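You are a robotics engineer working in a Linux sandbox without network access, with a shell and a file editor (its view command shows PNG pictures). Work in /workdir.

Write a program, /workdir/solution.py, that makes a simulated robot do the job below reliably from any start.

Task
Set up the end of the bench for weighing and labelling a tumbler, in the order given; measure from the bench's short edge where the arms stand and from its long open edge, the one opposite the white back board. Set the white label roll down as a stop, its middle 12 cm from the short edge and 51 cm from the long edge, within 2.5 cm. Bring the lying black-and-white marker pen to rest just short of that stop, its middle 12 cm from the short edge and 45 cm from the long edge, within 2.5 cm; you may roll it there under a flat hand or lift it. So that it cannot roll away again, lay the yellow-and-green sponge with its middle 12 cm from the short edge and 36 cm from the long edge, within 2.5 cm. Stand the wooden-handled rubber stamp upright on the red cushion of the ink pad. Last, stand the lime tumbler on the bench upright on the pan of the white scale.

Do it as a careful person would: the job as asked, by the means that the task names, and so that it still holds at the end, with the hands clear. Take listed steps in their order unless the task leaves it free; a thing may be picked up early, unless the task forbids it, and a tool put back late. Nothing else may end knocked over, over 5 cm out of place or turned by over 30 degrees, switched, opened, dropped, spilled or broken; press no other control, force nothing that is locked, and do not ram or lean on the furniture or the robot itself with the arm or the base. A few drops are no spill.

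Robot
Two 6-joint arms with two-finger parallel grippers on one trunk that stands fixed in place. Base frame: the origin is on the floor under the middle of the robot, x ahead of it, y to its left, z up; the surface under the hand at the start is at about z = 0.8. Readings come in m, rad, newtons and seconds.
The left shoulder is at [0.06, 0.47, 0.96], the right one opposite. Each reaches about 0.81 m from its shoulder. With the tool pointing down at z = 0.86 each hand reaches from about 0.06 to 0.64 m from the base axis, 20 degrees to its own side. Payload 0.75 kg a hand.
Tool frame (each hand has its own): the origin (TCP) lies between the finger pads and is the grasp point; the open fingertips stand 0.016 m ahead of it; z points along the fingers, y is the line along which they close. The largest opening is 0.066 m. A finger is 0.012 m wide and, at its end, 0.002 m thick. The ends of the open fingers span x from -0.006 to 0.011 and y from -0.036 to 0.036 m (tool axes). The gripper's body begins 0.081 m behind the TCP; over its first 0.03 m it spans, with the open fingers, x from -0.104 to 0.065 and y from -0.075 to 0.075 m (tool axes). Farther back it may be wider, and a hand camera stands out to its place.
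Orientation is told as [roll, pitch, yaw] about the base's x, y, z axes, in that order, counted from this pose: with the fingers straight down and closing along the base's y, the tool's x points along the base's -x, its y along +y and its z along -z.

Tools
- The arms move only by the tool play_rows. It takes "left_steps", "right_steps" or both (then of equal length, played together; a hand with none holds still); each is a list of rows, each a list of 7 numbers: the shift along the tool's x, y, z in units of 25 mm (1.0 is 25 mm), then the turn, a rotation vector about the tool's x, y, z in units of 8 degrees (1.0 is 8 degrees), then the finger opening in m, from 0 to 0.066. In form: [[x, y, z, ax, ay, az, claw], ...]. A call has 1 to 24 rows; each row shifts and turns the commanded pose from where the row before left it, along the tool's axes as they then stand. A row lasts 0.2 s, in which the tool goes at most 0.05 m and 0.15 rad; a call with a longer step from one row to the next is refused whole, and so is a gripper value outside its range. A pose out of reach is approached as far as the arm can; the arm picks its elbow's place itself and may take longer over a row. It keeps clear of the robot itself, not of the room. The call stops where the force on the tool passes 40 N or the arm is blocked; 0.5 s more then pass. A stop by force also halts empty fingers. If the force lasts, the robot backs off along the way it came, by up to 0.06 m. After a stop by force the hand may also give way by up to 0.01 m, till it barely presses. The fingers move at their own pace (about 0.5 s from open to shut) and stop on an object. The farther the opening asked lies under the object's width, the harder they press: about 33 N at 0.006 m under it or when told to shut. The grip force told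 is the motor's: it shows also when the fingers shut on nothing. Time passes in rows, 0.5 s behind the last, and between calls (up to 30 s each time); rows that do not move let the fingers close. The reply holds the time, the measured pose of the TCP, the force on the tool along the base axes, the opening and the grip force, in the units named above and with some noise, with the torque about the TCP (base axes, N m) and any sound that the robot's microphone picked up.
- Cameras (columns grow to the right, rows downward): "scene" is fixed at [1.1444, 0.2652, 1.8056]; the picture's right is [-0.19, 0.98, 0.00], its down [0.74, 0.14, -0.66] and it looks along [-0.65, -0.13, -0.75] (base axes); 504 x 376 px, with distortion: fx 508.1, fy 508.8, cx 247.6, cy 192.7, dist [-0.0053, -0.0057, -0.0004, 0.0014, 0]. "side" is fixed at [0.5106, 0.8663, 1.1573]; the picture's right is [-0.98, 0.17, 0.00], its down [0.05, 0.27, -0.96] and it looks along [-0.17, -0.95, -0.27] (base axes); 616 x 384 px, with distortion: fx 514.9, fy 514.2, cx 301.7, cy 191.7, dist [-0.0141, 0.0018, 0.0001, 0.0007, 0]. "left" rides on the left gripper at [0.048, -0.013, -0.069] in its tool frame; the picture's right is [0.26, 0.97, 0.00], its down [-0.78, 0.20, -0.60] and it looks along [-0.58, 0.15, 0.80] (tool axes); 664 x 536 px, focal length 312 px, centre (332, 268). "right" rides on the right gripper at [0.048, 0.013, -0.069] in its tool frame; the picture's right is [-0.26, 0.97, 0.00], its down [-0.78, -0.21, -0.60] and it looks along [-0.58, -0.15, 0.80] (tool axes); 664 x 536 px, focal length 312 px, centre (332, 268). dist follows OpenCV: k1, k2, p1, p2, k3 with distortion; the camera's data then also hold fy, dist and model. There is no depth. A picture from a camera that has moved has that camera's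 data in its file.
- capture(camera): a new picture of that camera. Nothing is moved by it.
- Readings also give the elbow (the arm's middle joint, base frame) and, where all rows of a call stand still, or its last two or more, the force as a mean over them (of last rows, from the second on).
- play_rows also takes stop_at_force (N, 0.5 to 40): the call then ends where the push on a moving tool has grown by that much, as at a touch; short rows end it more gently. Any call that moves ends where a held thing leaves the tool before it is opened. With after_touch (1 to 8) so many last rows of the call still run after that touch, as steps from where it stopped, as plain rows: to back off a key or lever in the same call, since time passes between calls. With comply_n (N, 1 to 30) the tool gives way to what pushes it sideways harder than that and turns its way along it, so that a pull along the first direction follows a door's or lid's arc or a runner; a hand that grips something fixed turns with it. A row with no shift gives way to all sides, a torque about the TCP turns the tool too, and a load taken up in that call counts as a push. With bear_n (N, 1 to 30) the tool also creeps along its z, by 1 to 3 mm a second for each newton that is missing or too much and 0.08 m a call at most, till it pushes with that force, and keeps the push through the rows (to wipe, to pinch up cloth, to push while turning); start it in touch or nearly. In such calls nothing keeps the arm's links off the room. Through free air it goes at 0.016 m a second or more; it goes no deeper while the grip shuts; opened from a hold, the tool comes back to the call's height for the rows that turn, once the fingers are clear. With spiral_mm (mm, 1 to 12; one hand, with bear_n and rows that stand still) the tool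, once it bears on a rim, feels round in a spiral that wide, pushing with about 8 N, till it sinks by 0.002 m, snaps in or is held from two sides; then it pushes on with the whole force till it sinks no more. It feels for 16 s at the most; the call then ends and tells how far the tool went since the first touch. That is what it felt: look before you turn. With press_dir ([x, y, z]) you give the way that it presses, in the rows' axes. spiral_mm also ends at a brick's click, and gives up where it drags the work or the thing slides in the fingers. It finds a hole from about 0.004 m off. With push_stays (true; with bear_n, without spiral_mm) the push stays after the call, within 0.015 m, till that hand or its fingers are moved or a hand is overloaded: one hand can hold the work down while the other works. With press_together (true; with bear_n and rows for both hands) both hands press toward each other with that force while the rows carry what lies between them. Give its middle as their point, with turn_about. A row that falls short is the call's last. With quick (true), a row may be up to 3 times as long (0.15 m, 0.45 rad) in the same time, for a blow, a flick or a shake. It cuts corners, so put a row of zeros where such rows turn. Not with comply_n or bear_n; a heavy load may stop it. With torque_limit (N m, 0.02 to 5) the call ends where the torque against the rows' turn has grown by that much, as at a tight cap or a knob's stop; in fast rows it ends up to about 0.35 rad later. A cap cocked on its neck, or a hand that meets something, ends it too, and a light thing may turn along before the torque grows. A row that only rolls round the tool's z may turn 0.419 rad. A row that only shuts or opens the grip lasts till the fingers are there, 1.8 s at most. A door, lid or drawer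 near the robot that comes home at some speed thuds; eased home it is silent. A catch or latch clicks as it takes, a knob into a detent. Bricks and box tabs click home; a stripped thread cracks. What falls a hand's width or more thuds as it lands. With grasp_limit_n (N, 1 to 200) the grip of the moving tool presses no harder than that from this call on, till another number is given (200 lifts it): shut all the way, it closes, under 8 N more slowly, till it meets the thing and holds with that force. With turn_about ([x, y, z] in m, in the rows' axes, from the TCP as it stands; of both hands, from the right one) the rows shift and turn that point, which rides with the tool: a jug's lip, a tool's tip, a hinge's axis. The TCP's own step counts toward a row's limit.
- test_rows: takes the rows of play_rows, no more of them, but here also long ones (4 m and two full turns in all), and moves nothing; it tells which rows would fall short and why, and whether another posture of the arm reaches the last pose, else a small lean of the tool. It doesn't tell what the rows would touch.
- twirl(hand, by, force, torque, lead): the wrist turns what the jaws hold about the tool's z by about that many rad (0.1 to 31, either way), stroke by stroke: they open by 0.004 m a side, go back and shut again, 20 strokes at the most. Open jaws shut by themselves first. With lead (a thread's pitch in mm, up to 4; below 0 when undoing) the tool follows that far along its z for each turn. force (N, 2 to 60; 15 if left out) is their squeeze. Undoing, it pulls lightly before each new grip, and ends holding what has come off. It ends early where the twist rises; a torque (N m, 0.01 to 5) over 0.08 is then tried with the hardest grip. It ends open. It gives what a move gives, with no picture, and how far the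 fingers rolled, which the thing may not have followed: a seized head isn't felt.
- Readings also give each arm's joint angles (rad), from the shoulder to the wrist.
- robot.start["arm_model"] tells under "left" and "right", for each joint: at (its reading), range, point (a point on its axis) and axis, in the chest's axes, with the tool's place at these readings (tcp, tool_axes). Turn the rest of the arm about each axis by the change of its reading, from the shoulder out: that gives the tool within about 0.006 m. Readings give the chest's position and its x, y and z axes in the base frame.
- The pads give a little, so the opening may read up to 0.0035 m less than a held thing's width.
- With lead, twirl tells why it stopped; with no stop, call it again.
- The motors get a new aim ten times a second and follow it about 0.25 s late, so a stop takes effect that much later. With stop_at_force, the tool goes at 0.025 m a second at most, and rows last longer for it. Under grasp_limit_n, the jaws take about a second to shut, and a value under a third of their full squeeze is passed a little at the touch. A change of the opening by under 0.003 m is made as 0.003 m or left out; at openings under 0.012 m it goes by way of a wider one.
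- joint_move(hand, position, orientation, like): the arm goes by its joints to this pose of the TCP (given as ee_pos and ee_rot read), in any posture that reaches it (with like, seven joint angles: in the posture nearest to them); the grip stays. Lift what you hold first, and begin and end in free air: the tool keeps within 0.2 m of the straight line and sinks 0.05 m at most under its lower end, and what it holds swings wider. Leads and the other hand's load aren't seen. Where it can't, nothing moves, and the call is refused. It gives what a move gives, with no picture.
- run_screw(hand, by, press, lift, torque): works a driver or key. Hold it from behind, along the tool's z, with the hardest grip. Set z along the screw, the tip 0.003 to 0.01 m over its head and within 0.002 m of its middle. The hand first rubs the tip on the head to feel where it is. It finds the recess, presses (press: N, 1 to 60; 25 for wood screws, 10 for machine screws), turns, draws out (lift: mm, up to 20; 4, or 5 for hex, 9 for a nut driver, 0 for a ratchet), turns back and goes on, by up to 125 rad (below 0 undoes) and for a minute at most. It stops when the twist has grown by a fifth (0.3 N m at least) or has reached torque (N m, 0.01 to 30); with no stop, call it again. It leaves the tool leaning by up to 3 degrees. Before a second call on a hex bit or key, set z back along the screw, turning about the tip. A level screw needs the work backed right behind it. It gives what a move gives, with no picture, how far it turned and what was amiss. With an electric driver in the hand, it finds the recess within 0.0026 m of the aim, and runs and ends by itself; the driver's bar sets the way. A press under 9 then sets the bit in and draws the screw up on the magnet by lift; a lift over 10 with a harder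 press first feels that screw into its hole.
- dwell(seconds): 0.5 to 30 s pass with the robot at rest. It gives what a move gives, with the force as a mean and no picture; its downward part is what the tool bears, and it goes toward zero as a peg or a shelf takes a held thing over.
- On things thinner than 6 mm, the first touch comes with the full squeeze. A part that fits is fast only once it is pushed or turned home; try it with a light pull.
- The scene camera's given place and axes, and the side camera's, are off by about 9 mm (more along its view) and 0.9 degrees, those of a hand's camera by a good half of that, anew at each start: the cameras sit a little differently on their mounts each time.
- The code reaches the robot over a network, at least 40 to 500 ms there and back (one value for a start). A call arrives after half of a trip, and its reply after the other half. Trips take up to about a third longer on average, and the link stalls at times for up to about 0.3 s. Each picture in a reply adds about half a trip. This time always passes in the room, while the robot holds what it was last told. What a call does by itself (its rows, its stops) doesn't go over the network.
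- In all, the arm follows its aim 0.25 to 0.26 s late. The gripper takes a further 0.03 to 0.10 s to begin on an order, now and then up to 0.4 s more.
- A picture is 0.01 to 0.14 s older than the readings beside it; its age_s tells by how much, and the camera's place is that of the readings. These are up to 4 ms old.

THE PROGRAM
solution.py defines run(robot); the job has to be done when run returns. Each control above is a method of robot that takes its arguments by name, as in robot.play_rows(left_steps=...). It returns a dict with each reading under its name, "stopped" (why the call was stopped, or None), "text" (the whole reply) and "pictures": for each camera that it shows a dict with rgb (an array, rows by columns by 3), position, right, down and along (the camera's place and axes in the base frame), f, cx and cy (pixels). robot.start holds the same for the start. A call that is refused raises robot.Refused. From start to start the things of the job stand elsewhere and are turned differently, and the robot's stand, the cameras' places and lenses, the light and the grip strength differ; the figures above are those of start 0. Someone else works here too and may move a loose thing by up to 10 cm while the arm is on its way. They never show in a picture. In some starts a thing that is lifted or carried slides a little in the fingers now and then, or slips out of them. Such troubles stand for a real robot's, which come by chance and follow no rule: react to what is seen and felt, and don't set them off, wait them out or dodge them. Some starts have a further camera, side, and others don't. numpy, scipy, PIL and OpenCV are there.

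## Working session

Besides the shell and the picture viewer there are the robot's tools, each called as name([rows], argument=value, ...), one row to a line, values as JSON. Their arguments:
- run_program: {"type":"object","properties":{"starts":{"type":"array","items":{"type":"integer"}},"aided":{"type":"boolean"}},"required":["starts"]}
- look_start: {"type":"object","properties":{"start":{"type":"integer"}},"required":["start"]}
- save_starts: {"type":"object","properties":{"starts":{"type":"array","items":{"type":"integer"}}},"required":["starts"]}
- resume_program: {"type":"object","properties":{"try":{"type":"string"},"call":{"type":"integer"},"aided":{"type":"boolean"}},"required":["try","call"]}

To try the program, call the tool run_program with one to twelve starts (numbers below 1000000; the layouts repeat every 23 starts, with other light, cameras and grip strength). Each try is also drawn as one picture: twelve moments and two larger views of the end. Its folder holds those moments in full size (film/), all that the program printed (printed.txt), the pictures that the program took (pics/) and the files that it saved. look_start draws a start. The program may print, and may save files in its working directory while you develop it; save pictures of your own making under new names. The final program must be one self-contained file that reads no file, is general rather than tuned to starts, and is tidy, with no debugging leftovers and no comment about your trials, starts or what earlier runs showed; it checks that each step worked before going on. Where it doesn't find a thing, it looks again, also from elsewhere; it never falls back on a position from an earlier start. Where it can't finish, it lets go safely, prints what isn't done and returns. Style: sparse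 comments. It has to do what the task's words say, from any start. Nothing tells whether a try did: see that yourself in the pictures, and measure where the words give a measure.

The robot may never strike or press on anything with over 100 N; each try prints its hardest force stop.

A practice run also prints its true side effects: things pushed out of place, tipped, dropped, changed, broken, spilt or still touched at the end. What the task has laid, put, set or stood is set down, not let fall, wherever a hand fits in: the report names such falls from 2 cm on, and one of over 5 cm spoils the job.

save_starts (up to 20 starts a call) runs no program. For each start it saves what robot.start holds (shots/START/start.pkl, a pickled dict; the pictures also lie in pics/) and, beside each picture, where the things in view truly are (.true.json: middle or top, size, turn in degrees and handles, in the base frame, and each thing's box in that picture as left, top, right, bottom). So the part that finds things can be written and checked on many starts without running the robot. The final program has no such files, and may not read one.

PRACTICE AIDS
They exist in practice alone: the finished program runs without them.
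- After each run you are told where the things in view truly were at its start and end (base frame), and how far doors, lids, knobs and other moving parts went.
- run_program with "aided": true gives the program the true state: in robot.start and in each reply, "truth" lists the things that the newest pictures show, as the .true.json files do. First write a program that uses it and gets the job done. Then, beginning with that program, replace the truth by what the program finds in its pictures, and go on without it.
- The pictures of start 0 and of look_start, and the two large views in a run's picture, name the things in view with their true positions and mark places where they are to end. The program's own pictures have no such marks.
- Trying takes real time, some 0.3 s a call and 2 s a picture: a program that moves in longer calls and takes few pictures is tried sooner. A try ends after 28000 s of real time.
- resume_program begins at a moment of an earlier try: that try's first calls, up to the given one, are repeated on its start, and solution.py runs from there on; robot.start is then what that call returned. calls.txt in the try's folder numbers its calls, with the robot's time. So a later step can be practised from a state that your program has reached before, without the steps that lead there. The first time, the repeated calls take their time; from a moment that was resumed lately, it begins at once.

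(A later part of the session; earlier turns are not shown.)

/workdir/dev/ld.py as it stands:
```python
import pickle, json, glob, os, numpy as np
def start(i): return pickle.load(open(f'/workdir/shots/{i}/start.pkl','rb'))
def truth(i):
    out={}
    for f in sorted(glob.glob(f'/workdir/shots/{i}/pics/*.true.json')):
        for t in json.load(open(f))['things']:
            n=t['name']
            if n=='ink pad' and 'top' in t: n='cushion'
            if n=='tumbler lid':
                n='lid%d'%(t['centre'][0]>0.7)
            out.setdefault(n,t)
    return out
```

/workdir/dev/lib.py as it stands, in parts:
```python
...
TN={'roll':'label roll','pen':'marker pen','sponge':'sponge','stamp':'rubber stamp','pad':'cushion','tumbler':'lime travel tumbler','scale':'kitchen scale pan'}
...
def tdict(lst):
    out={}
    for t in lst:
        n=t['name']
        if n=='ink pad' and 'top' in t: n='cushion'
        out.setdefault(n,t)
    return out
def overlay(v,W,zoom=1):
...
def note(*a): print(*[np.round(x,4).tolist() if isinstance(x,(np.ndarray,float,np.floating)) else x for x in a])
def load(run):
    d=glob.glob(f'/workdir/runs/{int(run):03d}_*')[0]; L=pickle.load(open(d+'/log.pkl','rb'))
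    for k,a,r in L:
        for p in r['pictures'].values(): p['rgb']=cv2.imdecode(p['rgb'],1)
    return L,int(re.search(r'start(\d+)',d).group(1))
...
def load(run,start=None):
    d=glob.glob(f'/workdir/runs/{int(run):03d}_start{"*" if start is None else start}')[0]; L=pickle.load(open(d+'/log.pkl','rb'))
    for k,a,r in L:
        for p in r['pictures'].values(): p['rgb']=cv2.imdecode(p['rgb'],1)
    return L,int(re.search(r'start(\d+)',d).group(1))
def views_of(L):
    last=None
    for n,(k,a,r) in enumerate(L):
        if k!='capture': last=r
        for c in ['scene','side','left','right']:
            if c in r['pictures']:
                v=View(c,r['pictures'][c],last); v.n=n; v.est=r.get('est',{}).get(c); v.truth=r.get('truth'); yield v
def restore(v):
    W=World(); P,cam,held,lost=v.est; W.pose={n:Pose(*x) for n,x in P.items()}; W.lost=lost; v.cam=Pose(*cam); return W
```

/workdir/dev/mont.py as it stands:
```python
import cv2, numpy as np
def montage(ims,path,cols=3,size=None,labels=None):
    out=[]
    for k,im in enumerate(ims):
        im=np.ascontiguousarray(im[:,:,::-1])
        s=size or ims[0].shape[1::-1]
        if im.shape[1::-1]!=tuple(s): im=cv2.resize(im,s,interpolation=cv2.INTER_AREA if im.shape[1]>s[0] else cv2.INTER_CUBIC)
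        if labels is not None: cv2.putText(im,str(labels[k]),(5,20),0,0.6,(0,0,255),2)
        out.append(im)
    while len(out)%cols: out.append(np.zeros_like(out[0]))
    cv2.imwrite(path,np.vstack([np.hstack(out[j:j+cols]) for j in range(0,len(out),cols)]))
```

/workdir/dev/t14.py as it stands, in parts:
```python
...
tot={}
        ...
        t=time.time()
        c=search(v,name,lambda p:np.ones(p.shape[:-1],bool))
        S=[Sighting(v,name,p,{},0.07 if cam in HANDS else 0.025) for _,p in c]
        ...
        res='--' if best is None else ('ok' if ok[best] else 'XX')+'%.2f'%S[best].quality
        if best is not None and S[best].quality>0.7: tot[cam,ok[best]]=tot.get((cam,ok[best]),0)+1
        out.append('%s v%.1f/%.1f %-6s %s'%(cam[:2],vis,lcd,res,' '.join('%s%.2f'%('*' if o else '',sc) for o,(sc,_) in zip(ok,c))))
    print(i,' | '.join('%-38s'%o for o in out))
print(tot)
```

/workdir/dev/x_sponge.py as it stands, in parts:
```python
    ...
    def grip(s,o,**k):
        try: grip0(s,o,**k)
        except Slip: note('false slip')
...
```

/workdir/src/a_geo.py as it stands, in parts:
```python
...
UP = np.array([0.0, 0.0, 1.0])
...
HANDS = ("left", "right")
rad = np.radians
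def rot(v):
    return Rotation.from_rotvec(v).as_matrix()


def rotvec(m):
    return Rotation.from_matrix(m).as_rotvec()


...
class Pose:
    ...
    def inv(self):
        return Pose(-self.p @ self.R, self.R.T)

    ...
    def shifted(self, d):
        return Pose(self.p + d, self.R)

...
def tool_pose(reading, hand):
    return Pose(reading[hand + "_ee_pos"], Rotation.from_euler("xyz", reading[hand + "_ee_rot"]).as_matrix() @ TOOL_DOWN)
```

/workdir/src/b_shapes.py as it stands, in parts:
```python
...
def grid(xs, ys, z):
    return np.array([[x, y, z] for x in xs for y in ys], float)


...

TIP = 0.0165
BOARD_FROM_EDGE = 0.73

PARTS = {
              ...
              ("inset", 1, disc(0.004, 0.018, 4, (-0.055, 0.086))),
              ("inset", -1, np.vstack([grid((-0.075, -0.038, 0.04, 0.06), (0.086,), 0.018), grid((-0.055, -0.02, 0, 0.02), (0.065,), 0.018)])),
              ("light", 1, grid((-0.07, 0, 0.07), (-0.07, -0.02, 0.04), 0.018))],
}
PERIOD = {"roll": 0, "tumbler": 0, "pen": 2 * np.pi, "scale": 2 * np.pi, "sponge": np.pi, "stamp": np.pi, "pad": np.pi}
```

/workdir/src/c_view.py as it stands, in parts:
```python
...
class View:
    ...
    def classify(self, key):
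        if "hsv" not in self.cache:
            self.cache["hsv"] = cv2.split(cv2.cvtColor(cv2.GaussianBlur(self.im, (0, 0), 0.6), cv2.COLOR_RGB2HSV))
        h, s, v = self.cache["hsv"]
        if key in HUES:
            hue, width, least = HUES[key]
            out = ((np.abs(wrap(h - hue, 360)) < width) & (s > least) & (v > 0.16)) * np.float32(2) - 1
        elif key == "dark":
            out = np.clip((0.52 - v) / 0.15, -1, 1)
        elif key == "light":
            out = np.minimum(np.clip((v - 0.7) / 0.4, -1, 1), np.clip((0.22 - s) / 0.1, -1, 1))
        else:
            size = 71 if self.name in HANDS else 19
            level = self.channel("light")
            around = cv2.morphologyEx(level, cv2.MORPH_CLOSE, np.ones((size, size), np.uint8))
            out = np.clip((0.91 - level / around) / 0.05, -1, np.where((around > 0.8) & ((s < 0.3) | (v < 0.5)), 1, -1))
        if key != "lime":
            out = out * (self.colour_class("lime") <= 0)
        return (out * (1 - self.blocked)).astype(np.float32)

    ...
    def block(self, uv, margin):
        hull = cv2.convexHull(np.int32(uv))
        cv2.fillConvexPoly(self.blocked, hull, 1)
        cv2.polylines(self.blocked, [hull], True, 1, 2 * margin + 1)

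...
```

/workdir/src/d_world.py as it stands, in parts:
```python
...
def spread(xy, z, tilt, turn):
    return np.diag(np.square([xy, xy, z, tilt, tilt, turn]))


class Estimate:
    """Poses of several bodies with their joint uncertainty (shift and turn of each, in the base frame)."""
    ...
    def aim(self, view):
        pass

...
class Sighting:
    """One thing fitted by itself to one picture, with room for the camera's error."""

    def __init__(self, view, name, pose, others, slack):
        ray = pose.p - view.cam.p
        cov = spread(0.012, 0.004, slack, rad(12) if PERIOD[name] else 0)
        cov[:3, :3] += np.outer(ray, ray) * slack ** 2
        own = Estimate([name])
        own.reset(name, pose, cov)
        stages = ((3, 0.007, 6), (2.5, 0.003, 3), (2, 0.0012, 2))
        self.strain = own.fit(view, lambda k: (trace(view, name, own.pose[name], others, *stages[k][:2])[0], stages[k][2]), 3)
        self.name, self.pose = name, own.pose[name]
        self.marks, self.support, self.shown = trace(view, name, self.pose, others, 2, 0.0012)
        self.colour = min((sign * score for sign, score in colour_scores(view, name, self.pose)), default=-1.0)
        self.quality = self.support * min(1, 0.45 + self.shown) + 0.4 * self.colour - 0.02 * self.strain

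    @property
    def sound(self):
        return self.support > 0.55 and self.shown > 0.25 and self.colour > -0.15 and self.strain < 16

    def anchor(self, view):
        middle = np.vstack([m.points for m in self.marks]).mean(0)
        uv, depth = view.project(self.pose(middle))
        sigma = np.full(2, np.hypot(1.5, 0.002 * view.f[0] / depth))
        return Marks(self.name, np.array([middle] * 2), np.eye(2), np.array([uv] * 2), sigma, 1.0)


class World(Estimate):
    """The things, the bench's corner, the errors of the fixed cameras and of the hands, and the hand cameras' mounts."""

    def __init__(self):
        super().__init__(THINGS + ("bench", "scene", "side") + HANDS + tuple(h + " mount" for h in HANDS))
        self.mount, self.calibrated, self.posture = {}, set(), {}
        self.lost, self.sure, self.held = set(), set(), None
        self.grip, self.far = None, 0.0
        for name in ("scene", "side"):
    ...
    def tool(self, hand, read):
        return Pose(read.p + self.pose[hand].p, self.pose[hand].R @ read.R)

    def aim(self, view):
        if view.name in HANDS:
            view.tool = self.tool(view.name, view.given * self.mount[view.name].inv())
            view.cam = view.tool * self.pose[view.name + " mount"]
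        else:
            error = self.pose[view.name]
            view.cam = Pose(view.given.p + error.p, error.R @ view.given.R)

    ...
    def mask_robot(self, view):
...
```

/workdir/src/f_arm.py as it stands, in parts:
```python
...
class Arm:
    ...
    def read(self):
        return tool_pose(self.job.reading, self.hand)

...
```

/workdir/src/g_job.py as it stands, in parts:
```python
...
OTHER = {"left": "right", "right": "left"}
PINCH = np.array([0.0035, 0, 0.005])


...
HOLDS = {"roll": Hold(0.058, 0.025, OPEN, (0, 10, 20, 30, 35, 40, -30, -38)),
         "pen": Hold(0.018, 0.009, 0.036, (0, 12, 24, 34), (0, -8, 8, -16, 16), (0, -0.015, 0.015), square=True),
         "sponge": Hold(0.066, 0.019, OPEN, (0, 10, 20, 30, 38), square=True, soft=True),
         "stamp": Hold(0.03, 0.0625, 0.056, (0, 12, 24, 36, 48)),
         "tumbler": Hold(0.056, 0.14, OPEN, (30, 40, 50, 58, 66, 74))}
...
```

View /workdir/dev/a.png

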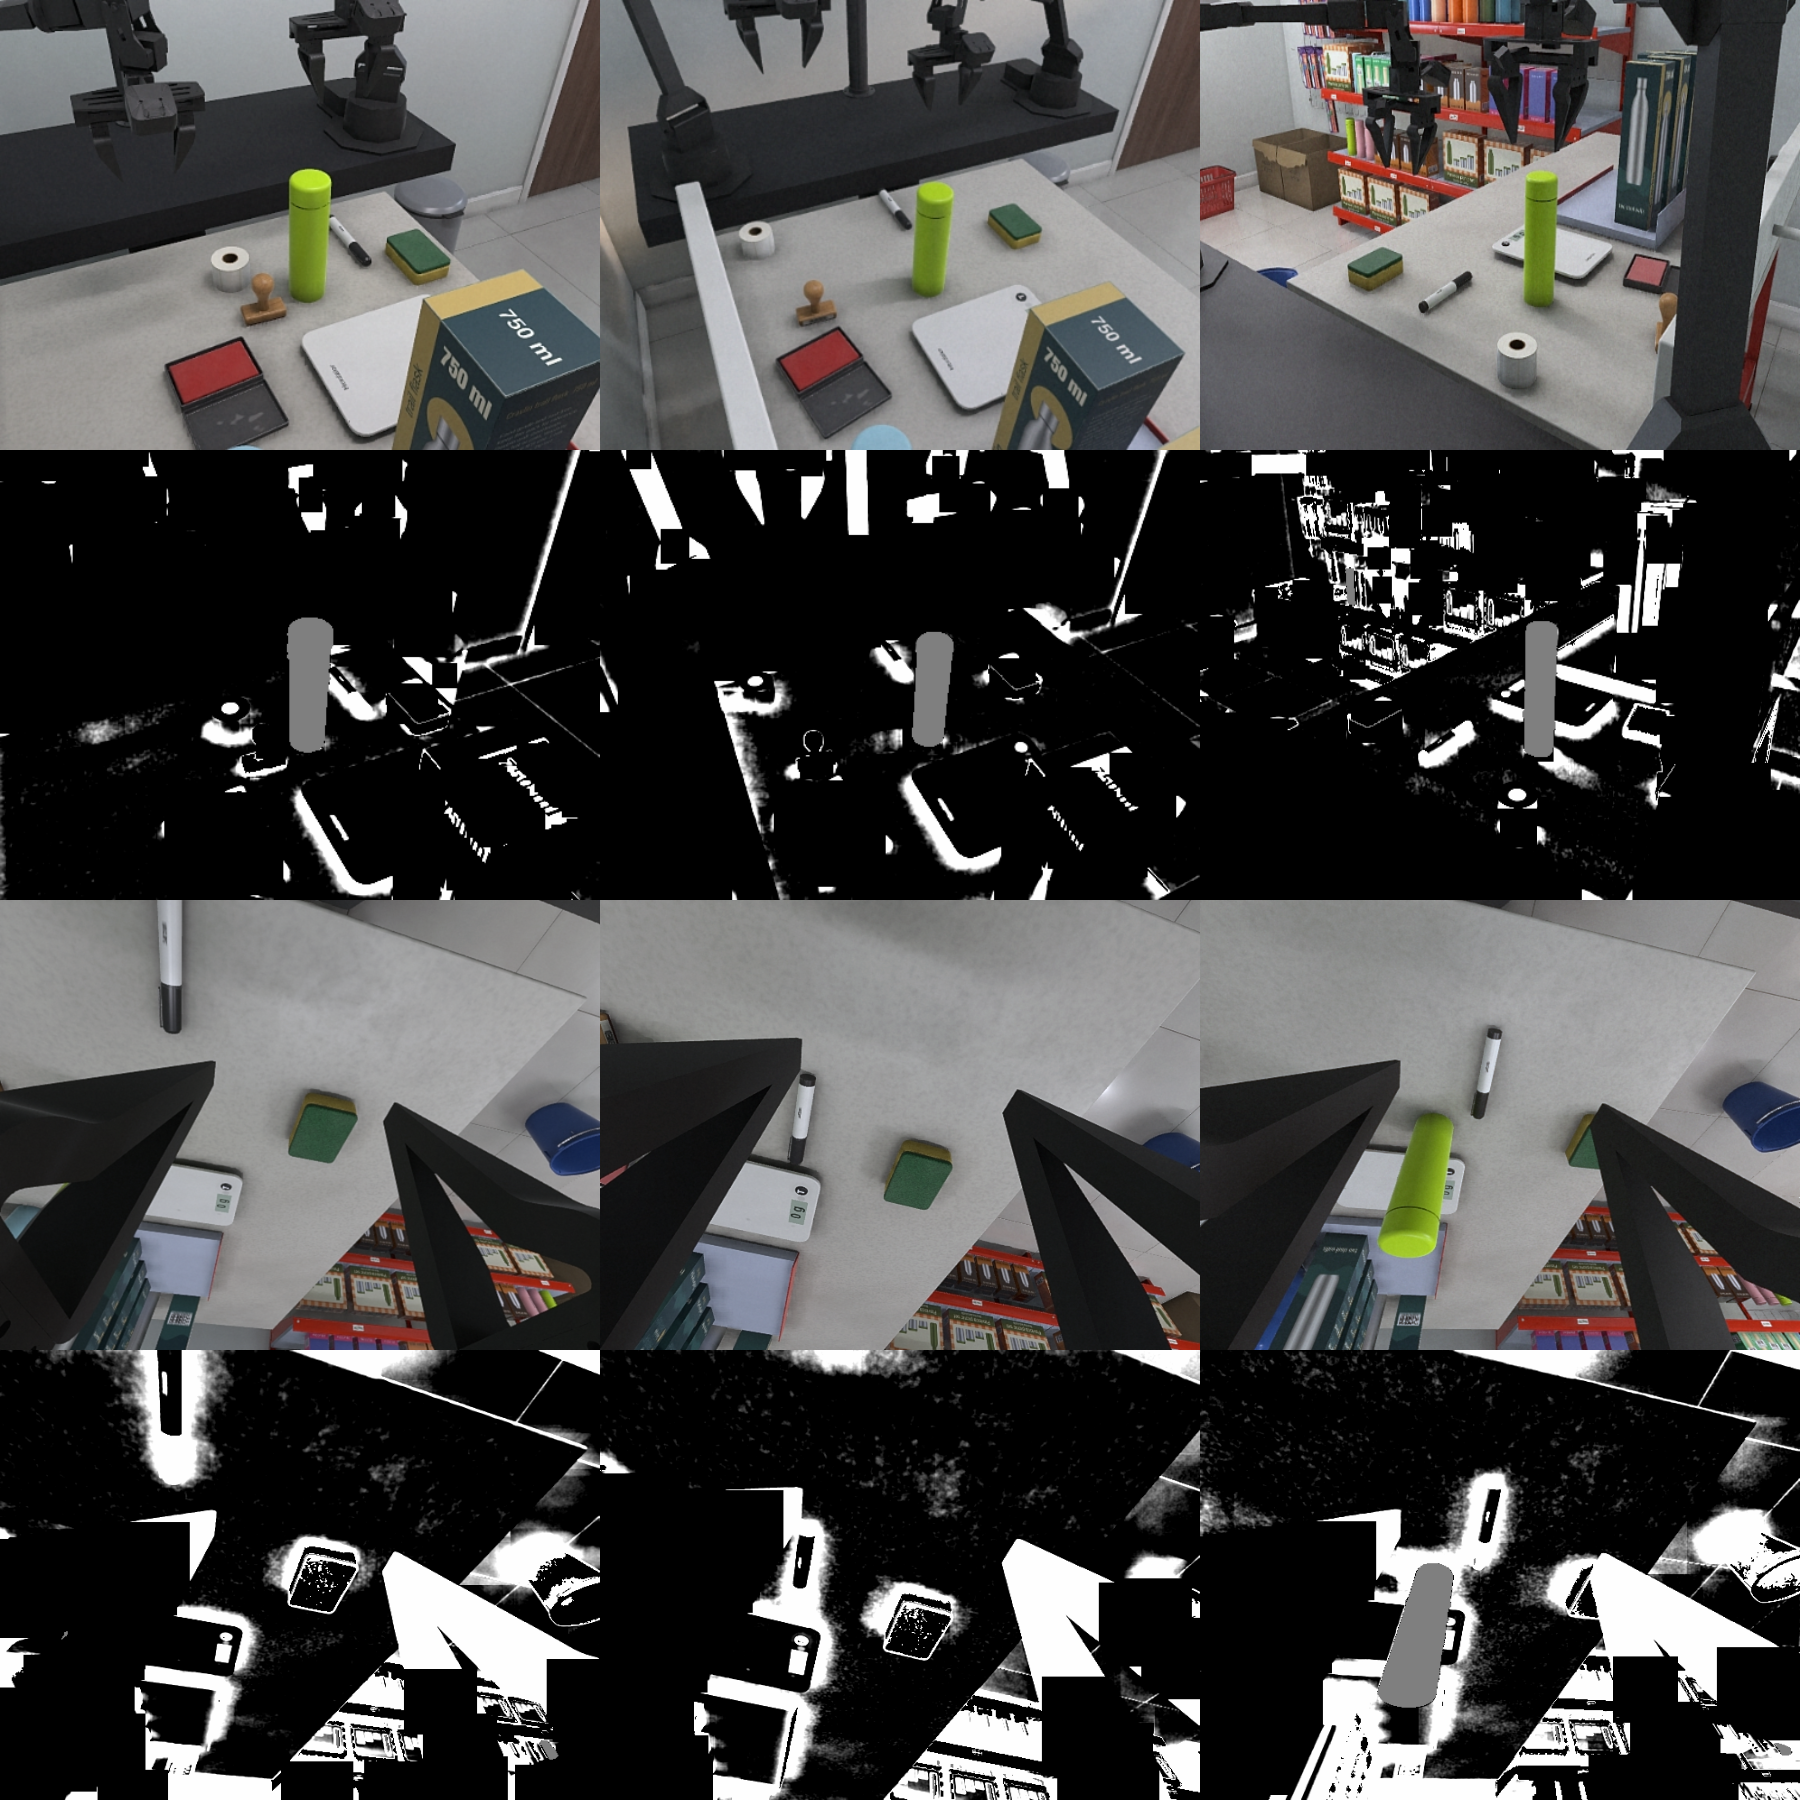

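```bash
cd /workdir && export OMP_NUM_THREADS=1 OPENBLAS_NUM_THREADS=1 && sed -i 's/size = 71 if self.name in HANDS else 19/size = 51 if self.name in HANDS else 19/' src/c_view.py && python - <<'EOF'
p='/workdir/src/b_shapes.py'; s=open(p).read()
old=s[s.index('              ("inset", -1, np.vstack'):s.index('              ("light", 1, grid((-0.07')]
new='''              ("inset", -1, np.vstack([grid((-0.075, -0.038, 0.04, 0.06), (0.086,), 0.018), grid((-0.055, 0), (0.065,), 0.018)])),
              ("inset", -1, grid((-0.035, -0.015, 0.005, 0.025), (0.104,), 0.018)),
'''
s=s.replace(old,new); open(p,'w').write(s)
EOF
sed -i 's/lambda p:np.ones(p.shape\[:-1\],bool))/lambda p:np.ones(p.shape[:-1],bool),None,6 if name=="scale" else 3)/' dev/t14.py
cat >> dev/t14.py <<'EOF'
EOF
python - <<'EOF'
p='/workdir/dev/t14.py'; s=open(p).read()
s=s.replace("        if best is not None and S[best].quality>0.7: tot[cam,ok[best]]=tot.get((cam,ok[best]),0)+1","        if best is not None: tot.setdefault((cam,bool(ok[best])),[]).append((round(float(S[best].quality),2),round(float(S[best].shown),2),i))")
s=s.replace("    print(i,","    0 and print(i,").replace("print(tot)","for k in sorted(tot): print(name,k,len(tot[k]),sorted(tot[k])[:6] if k[1] else sorted(tot[k])[-8:])")
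open(p,'w').write(s)
EOF
(for n in scale roll pen sponge; do python dev/t14.py 0 40 $n; done > /tmp/a.txt &  for n in stamp pad tumbler; do python dev/t14.py 0 40 $n; done > /tmp/b.txt; wait); cat /tmp/a.txt /tmp/b.txt
```

```text
scale ('left', True) 35 [(0.9, 0.86, 12), (0.96, 0.98, 0), (1.03, 0.8, 16), (1.09, 0.93, 9), (1.16, 0.96, 8), (1.17, 0.83, 5)]
scale ('scene', True) 37 [(1.1, 1.0, 16), (1.2, 1.0, 35), (1.21, 0.84, 7), (1.22, 1.0, 28), (1.26, 0.86, 26), (1.27, 0.7, 22)]
scale ('side', True) 40 [(0.95, 0.98, 29), (1.14, 1.0, 34), (1.16, 1.0, 12), (1.22, 1.0, 39), (1.25, 1.0, 5), (1.25, 1.0, 10)]
roll ('left', False) 10 [(0.56, 1.0, 36), (0.59, 1.0, 7), (0.61, 1.0, 26), (0.64, 1.0, 29), (0.66, 0.34, 35), (0.67, 1.0, 8), (0.72, 1.0, 32), (0.73, 1.0, 33)]
roll ('left', True) 5 [(1.09, 0.42, 14), (1.38, 1.0, 0), (1.38, 1.0, 23), (1.38, 1.0, 39), (1.4, 1.0, 37)]
roll ('right', True) 38 [(1.15, 1.0, 24), (1.21, 1.0, 5), (1.27, 1.0, 12), (1.37, 1.0, 4), (1.38, 1.0, 19), (1.38, 1.0, 36)]
roll ('scene', False) 1 [(0.64, 1.0, 35)]
roll ('scene', True) 35 [(1.21, 0.93, 32), (1.24, 1.0, 10), (1.25, 1.0, 37), (1.26, 1.0, 13), (1.26, 1.0, 38), (1.3, 1.0, 18)]
roll ('side', False) 5 [(0.68, 1.0, 12), (0.69, 1.0, 34), (0.7, 1.0, 20), (0.75, 1.0, 8), (0.78, 1.0, 4)]
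roll ('side', True) 14 [(1.05, 1.0, 25), (1.15, 1.0, 5), (1.15, 1.0, 17), (1.24, 1.0, 1), (1.24, 1.0, 23), (1.27, 1.0, 28)]
pen ('left', False) 3 [(0.57, 0.89, 23), (0.72, 0.89, 13), (0.73, 0.89, 15)]
pen ('left', True) 22 [(0.96, 0.85, 24), (0.99, 0.93, 16), (1.02, 0.88, 17), (1.06, 0.9, 0), (1.07, 0.9, 19), (1.12, 0.91, 31)]
pen ('right', True) 13 [(0.67, 0.53, 20), (0.67, 0.54, 16), (0.68, 0.54, 11), (0.86, 0.92, 28), (0.9, 0.91, 9), (0.93, 0.55, 36)]
pen ('scene', True) 36 [(0.9, 0.86, 16), (0.93, 0.94, 39), (1.04, 0.9, 36), (1.07, 0.86, 19), (1.07, 0.89, 38), (1.08, 0.85, 23)]
pen ('side', False) 2 [(0.63, 0.89, 17), (1.12, 0.86, 13)]
pen ('side', True) 26 [(0.71, 0.92, 27), (0.76, 0.93, 34), (0.78, 0.92, 37), (0.9, 0.95, 11), (0.94, 0.9, 16), (0.97, 0.88, 21)]
sponge ('left', False) 1 [(0.83, 0.27, 11)]
sponge ('left', True) 37 [(1.09, 0.36, 12), (1.22, 0.67, 37), (1.32, 0.9, 7), (1.34, 0.84, 15), (1.34, 0.86, 9), (1.34, 0.9, 2)]
sponge ('right', False) 1 [(0.93, 0.45, 30)]
sponge ('right', True) 3 [(1.14, 0.35, 32), (1.3, 0.53, 18), (1.36, 0.9, 9)]
sponge ('scene', True) 40 [(1.22, 0.95, 5), (1.22, 0.95, 33), (1.28, 0.94, 0), (1.29, 0.9, 1), (1.32, 0.9, 16), (1.32, 0.9, 38)]
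sponge ('side', False) 1 [(0.9, 0.91, 13)]
sponge ('side', True) 28 [(1.01, 0.91, 26), (1.07, 0.91, 18), (1.11, 0.9, 29), (1.11, 0.91, 39), (1.17, 0.9, 27), (1.23, 0.9, 32)]
stamp ('left', False) 9 [(0.41, 0.55, 22), (0.41, 0.62, 17), (0.42, 0.39, 34), (0.55, 0.39, 14), (0.61, 0.37, 12), (0.61, 0.55, 13), (0.65, 0.8, 36), (0.7, 0.38, 23)]
stamp ('left', True) 2 [(0.73, 0.28, 1), (1.38, 0.58, 15)]
stamp ('right', False) 5 [(0.82, 0.6, 33), (0.85, 0.39, 26), (0.95, 0.68, 36), (0.96, 0.65, 37), (1.09, 0.66, 16)]
stamp ('right', True) 29 [(1.02, 0.4, 7), (1.02, 0.69, 29), (1.06, 0.33, 28), (1.08, 0.49, 39), (1.08, 0.69, 20), (1.11, 0.7, 6)]
stamp ('scene', False) 4 [(1.01, 0.68, 6), (1.02, 0.79, 8), (1.08, 0.79, 15), (1.28, 0.64, 5)]
stamp ('scene', True) 33 [(0.69, 0.29, 39), (0.85, 0.41, 9), (0.93, 0.75, 11), (0.96, 0.76, 26), (0.97, 0.7, 2), (0.98, 0.75, 29)]
stamp ('side', False) 9 [(0.84, 0.85, 7), (0.85, 0.78, 12), (0.92, 0.8, 28), (0.95, 0.8, 31), (1.03, 0.82, 15), (1.04, 0.75, 13), (1.06, 0.86, 17), (1.2, 0.78, 23)]
stamp ('side', True) 19 [(0.79, 0.75, 26), (0.87, 0.83, 18), (0.93, 0.85, 9), (0.95, 0.77, 24), (0.98, 0.79, 11), (0.99, 0.79, 6)]
pad ('left', False) 35 [(1.09, 1.0, 21), (1.09, 1.0, 39), (1.13, 1.0, 29), (1.14, 1.0, 11), (1.18, 0.79, 3), (1.2, 1.0, 19), (1.21, 1.0, 7), (1.25, 0.85, 37)]
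pad ('right', True) 40 [(1.33, 1.0, 25), (1.34, 1.0, 4), (1.35, 0.59, 22), (1.35, 1.0, 19), (1.36, 1.0, 1), (1.36, 1.0, 27)]
pad ('scene', False) 1 [(0.8, 0.88, 28)]
pad ('scene', True) 39 [(1.04, 1.0, 17), (1.09, 1.0, 30), (1.12, 1.0, 39), (1.32, 1.0, 1), (1.32, 1.0, 7), (1.32, 1.0, 16)]
pad ('side', False) 5 [(0.82, 1.0, 5), (0.96, 1.0, 16), (1.11, 1.0, 33), (1.2, 0.67, 28), (1.35, 1.0, 13)]
pad ('side', True) 33 [(1.2, 1.0, 10), (1.26, 1.0, 27), (1.27, 1.0, 31), (1.28, 1.0, 7), (1.28, 1.0, 9), (1.28, 1.0, 15)]
tumbler ('left', True) 12 [(1.26, 0.52, 39), (1.31, 0.53, 26), (1.35, 0.73, 23), (1.35, 0.8, 0), (1.36, 1.0, 12), (1.37, 0.58, 5)]
tumbler ('right', True) 19 [(0.71, 0.38, 21), (1.15, 0.37, 27), (1.17, 0.37, 4), (1.18, 0.33, 0), (1.21, 0.38, 37), (1.21, 0.42, 33)]
tumbler ('scene', True) 40 [(1.34, 1.0, 29), (1.35, 1.0, 16), (1.35, 1.0, 18), (1.36, 1.0, 2), (1.36, 1.0, 28), (1.36, 1.0, 32)]
tumbler ('side', False) 2 [(1.33, 1.0, 13), (1.33, 1.0, 39)]
tumbler ('side', True) 38 [(1.31, 1.0, 20), (1.33, 0.9, 33), (1.34, 1.0, 3), (1.34, 1.0, 34), (1.35, 0.86, 1), (1.35, 1.0, 37)]
```

```bash
cd /workdir && export OMP_NUM_THREADS=1 OPENBLAS_NUM_THREADS=1 && python - <<'EOF'
p='/workdir/src/d_world.py'; s=open(p).read()
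old=s[s.index('    """One thing fitted by itself'):s.index("        own = Estimate([name])")]
new='''    """One thing fitted by itself to one picture, with room for the camera's error (slack) or with a given leeway."""

    def __init__(self, view, name, pose, others, slack=0.0, cov=None):
        if cov is None:
            ray = pose.p - view.cam.p
            cov = spread(0.012, 0.004, slack, rad(12) if PERIOD[name] else 0)
            cov[:3, :3] += np.outer(ray, ray) * slack ** 2
'''
s=s.replace(old,new)
s=s.replace('''class World(Estimate):''','''def in_fingers(view, name, grip):
    """The held thing's pose in the hand, which may have slid down or pivoted since; None if the picture does not tell."""
    pinch, axes = view.tool(PINCH), view.tool.R
    twist = rad(6 if name == "stamp" else 2)

    def fitted(drop, tilt):
        turn = rot(axes[:, 1] * tilt)
        pose = Pose(pinch - turn @ pinch, turn) * (view.tool * grip).shifted(-drop * UP)
        A = np.block([[axes, np.cross(np.eye(3), pose.p - pinch).T @ axes], [np.zeros((3, 3)), axes]])
        return Sighting(view, name, pose, {}, cov=A @ np.diag(np.square([0.005, 0.0015, 0.005, twist, rad(7), twist])) @ A.T)

    best = fitted(0, 0)
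    if best.quality < 1.1:
        tries = [fitted(drop, rad(tilt)) for drop in np.arange(0, 0.035, 0.008) for tilt in range(-36, 37, 12)]
        best = max(tries, key=lambda s: s.quality)
    view.cache.clear()
    note("  load", best.quality, best.support, best.shown, best.colour, best.strain)
    return view.tool.inv() * best.pose if best.sound else None


class World(Estimate):''')
open(p,'w').write(s)
p='/workdir/src/g_job.py'; s=open(p).read()
s=s.replace("PINCH = np.array([0.0035, 0, 0.005])\n",""); open(p,'w').write(s)
p='/workdir/src/b_shapes.py'; s=open(p).read()
s=s.replace("TIP = 0.0165\n","TIP = 0.0165\nPINCH = np.array([0.0035, 0, 0.005])\n"); open(p,'w').write(s)
EOF
cat > dev/t16.py <<'EOF'
# held fit on logged runs
exec(open('/workdir/dev/lib.py').read())
import time
ims=[]
for st in (0,10,18):
    L,i=load(9,st); prev=None; grip=None; cur=None
    mounts={}
    for v in views_of(L):
        if v.name not in HANDS: continue
        mounts.setdefault(v.name,tool_pose(v.reading,v.name).inv()*v.given)
        if v.est is None: pre=v; continue
        W=restore(v); W.mount=mounts; held=v.est[2]
        if not held: prev=W; cur=None; continue
        if held not in ('roll','stamp','tumbler'): continue
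        if cur!=held:
            cur=held; grip=prev.tool(v.name,tool_pose(pre.reading,v.name)).inv()*prev.pose[held]
            grip.p[1]-=grip([0,0,HOLDS[held].height])[1]
        W.aim(v); W.mask_robot(v); t=time.time()
        g=in_fingers(v,held,grip); T=tdict(v.truth or []).get(TN[held],{})
        if g is not None:
            P=v.tool*g; mid=P([0,0,{'roll':0.022,'stamp':0.039,'tumbler':0.1}[held]])
            print(st,v.n,held,'slide',(1000*(v.tool.R@(g(grip.inv()(PINCH))-PINCH))).round(1),'turn',np.degrees(rotvec(g.R@grip.R.T)).round(1),'tilt %.1f'%np.degrees(np.arccos(P.R[2,2])),'true',T.get('tilt'),'err',(1000*(mid-T.get('centre',mid))).round(1),'%.2fs'%(time.time()-t))
            W2=World(); W2.pose={held:P}; ims.append(cv2.resize(overlay(v,W2),(464,375)))
        else: print(st,v.n,held,None)
while len(ims)%5: ims.append(0*ims[0])
cv2.imwrite('dev/a.png',np.vstack([np.hstack(ims[k:k+5]) for k in range(0,len(ims),5)])[:,:,::-1])
EOF
python dev/t16.py
```

```text
  load 1.3608 0.9839 0.9394 0.9567 0.2896
0 36 roll slide [-0.7 -2.5 -0.2] turn [-0.1 -1.1  0. ] tilt 0.8 true 0 err [-2.3  3.1 -1.1] 0.02s
  load 1.3509 0.9839 0.9394 0.9239 0.1276
0 39 roll slide [ 0.1 -1.7 -0.3] turn [ 0.1 -0.5 -0.1] tilt 1.2 true 2 err [-3.5  0.1  1.4] 0.02s
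  load 1.0335 0.8038 0.6179 0.6 0.5178
0 122 stamp slide [-2.3 -1.5  0.6] turn [ 1.  -2.2 -0.3] tilt 2.3 true 0 err [-2.8  3.   0.6] 0.34s
  load 0.9168 0.6567 0.618 0.6667 0.3308
0 125 stamp slide [-1.5 -1.5  0.2] turn [-0.1 -2.5 -0.8] tilt 3.4 true 0 err [-2.9  2.8  1.7] 0.33s
  load 1.1265 0.8286 0.5833 0.75 0.1029
0 143 tumbler slide [-0.5  0.3  0.4] turn [-0.4 -0.1  0.4] tilt 0.6 true 1 err [-2.6  3.4  3.8] 0.01s
  load 1.2059 0.9259 0.45 0.9492 0.3576
0 146 tumbler slide [ -0.5   0.3 -29.4] turn [-0.3 -0.2  0.3] tilt 0.3 true 1 err [ -6.5  -1.8 -25.6] 0.14s
  load 1.0779 0.9018 0.9056 0.4465 0.1272
10 26 roll slide [-0.6  0.6 -0.3] turn [ 0.2 -1.8  0.1] tilt 1.9 true 0 err [-0.7 -6.2  1. ] 0.26s
  load 1.0196 0.9202 0.9056 0.2534 0.1012
10 29 roll slide [-0.4  0.5 -0.4] turn [ 0.3 -1.3  0.2] tilt 1.3 true 0 err [-0.8 -6.9  0. ] 0.27s
  load 1.1926 0.9848 0.5 0.6667 0.4844
10 110 stamp slide [-1.5 -0.9  2.4] turn [ 1.1 -1.1 -0.9] tilt 1.2 true 0 err [-3.1 -4.7  2.9] 0.02s
  load 0.7241 0.5 0.5 0.6667 0.8806
10 113 stamp None
  load 1.1194 0.7857 0.4667 1.0 0.0414
10 131 tumbler slide [-0.6 -0.7  0. ] turn [ 0.  -0.2  0. ] tilt 0.3 true 0 err [ 1.6 -6.8  3.1] 0.01s
  load 1.2176 0.8929 0.4667 1.0 0.0433
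10 134 tumbler slide [-0.6 -0.5  0.1] turn [-0.  -0.   0.1] tilt 0.1 true 0 err [ 0.9 -5.2  4.1] 0.01s
  load 1.0975 0.9524 0.913 0.3765 0.2754
18 25 roll slide [ -0.5   2.4 -25.2] turn [ 0.2  0.6 -0.1] tilt 0.6 true 0 err [ 4.4 -3.2  1. ] 0.18s
  load 1.2888 0.9683 0.913 0.8121 0.2141
18 28 roll slide [ -1.8   1.  -25.2] turn [ 0.2  0.7 -0.1] tilt 0.8 true 4 err [2.3 3.4 0.7] 0.20s
  load 1.2729 1.0 0.5606 0.7143 0.6386
18 192 stamp slide [-1.5 -1.5  1.5] turn [ 0.5 -3.3 -0.2] tilt 3.3 true 0 err [ 2.1 -0.8  0.9] 0.02s
  load 0.9397 0.6622 0.5606 0.7143 0.4086
18 195 stamp slide [-1.3  0.5  1.1] turn [ 1.3 -3.1  0. ] tilt 2.9 true 2 err [3.4 1.5 2.9] 0.32s
  load 1.2207 1.0 0.3833 1.0 0.6325
18 215 tumbler slide [ -1.6  -0.5 -27.3] turn [ 0.4  0.8 -0.5] tilt 0.4 true 0 err [4.4 2.  4. ] 0.13s
  load 1.1547 1.0 0.35 1.0 2.2672
18 218 tumbler slide [-14.9  -9.3 -22.9] turn [-0.7 29.2  0.7] tilt 28.9 true 27 err [ 1.6  0.7 -1.2] 0.13s
```

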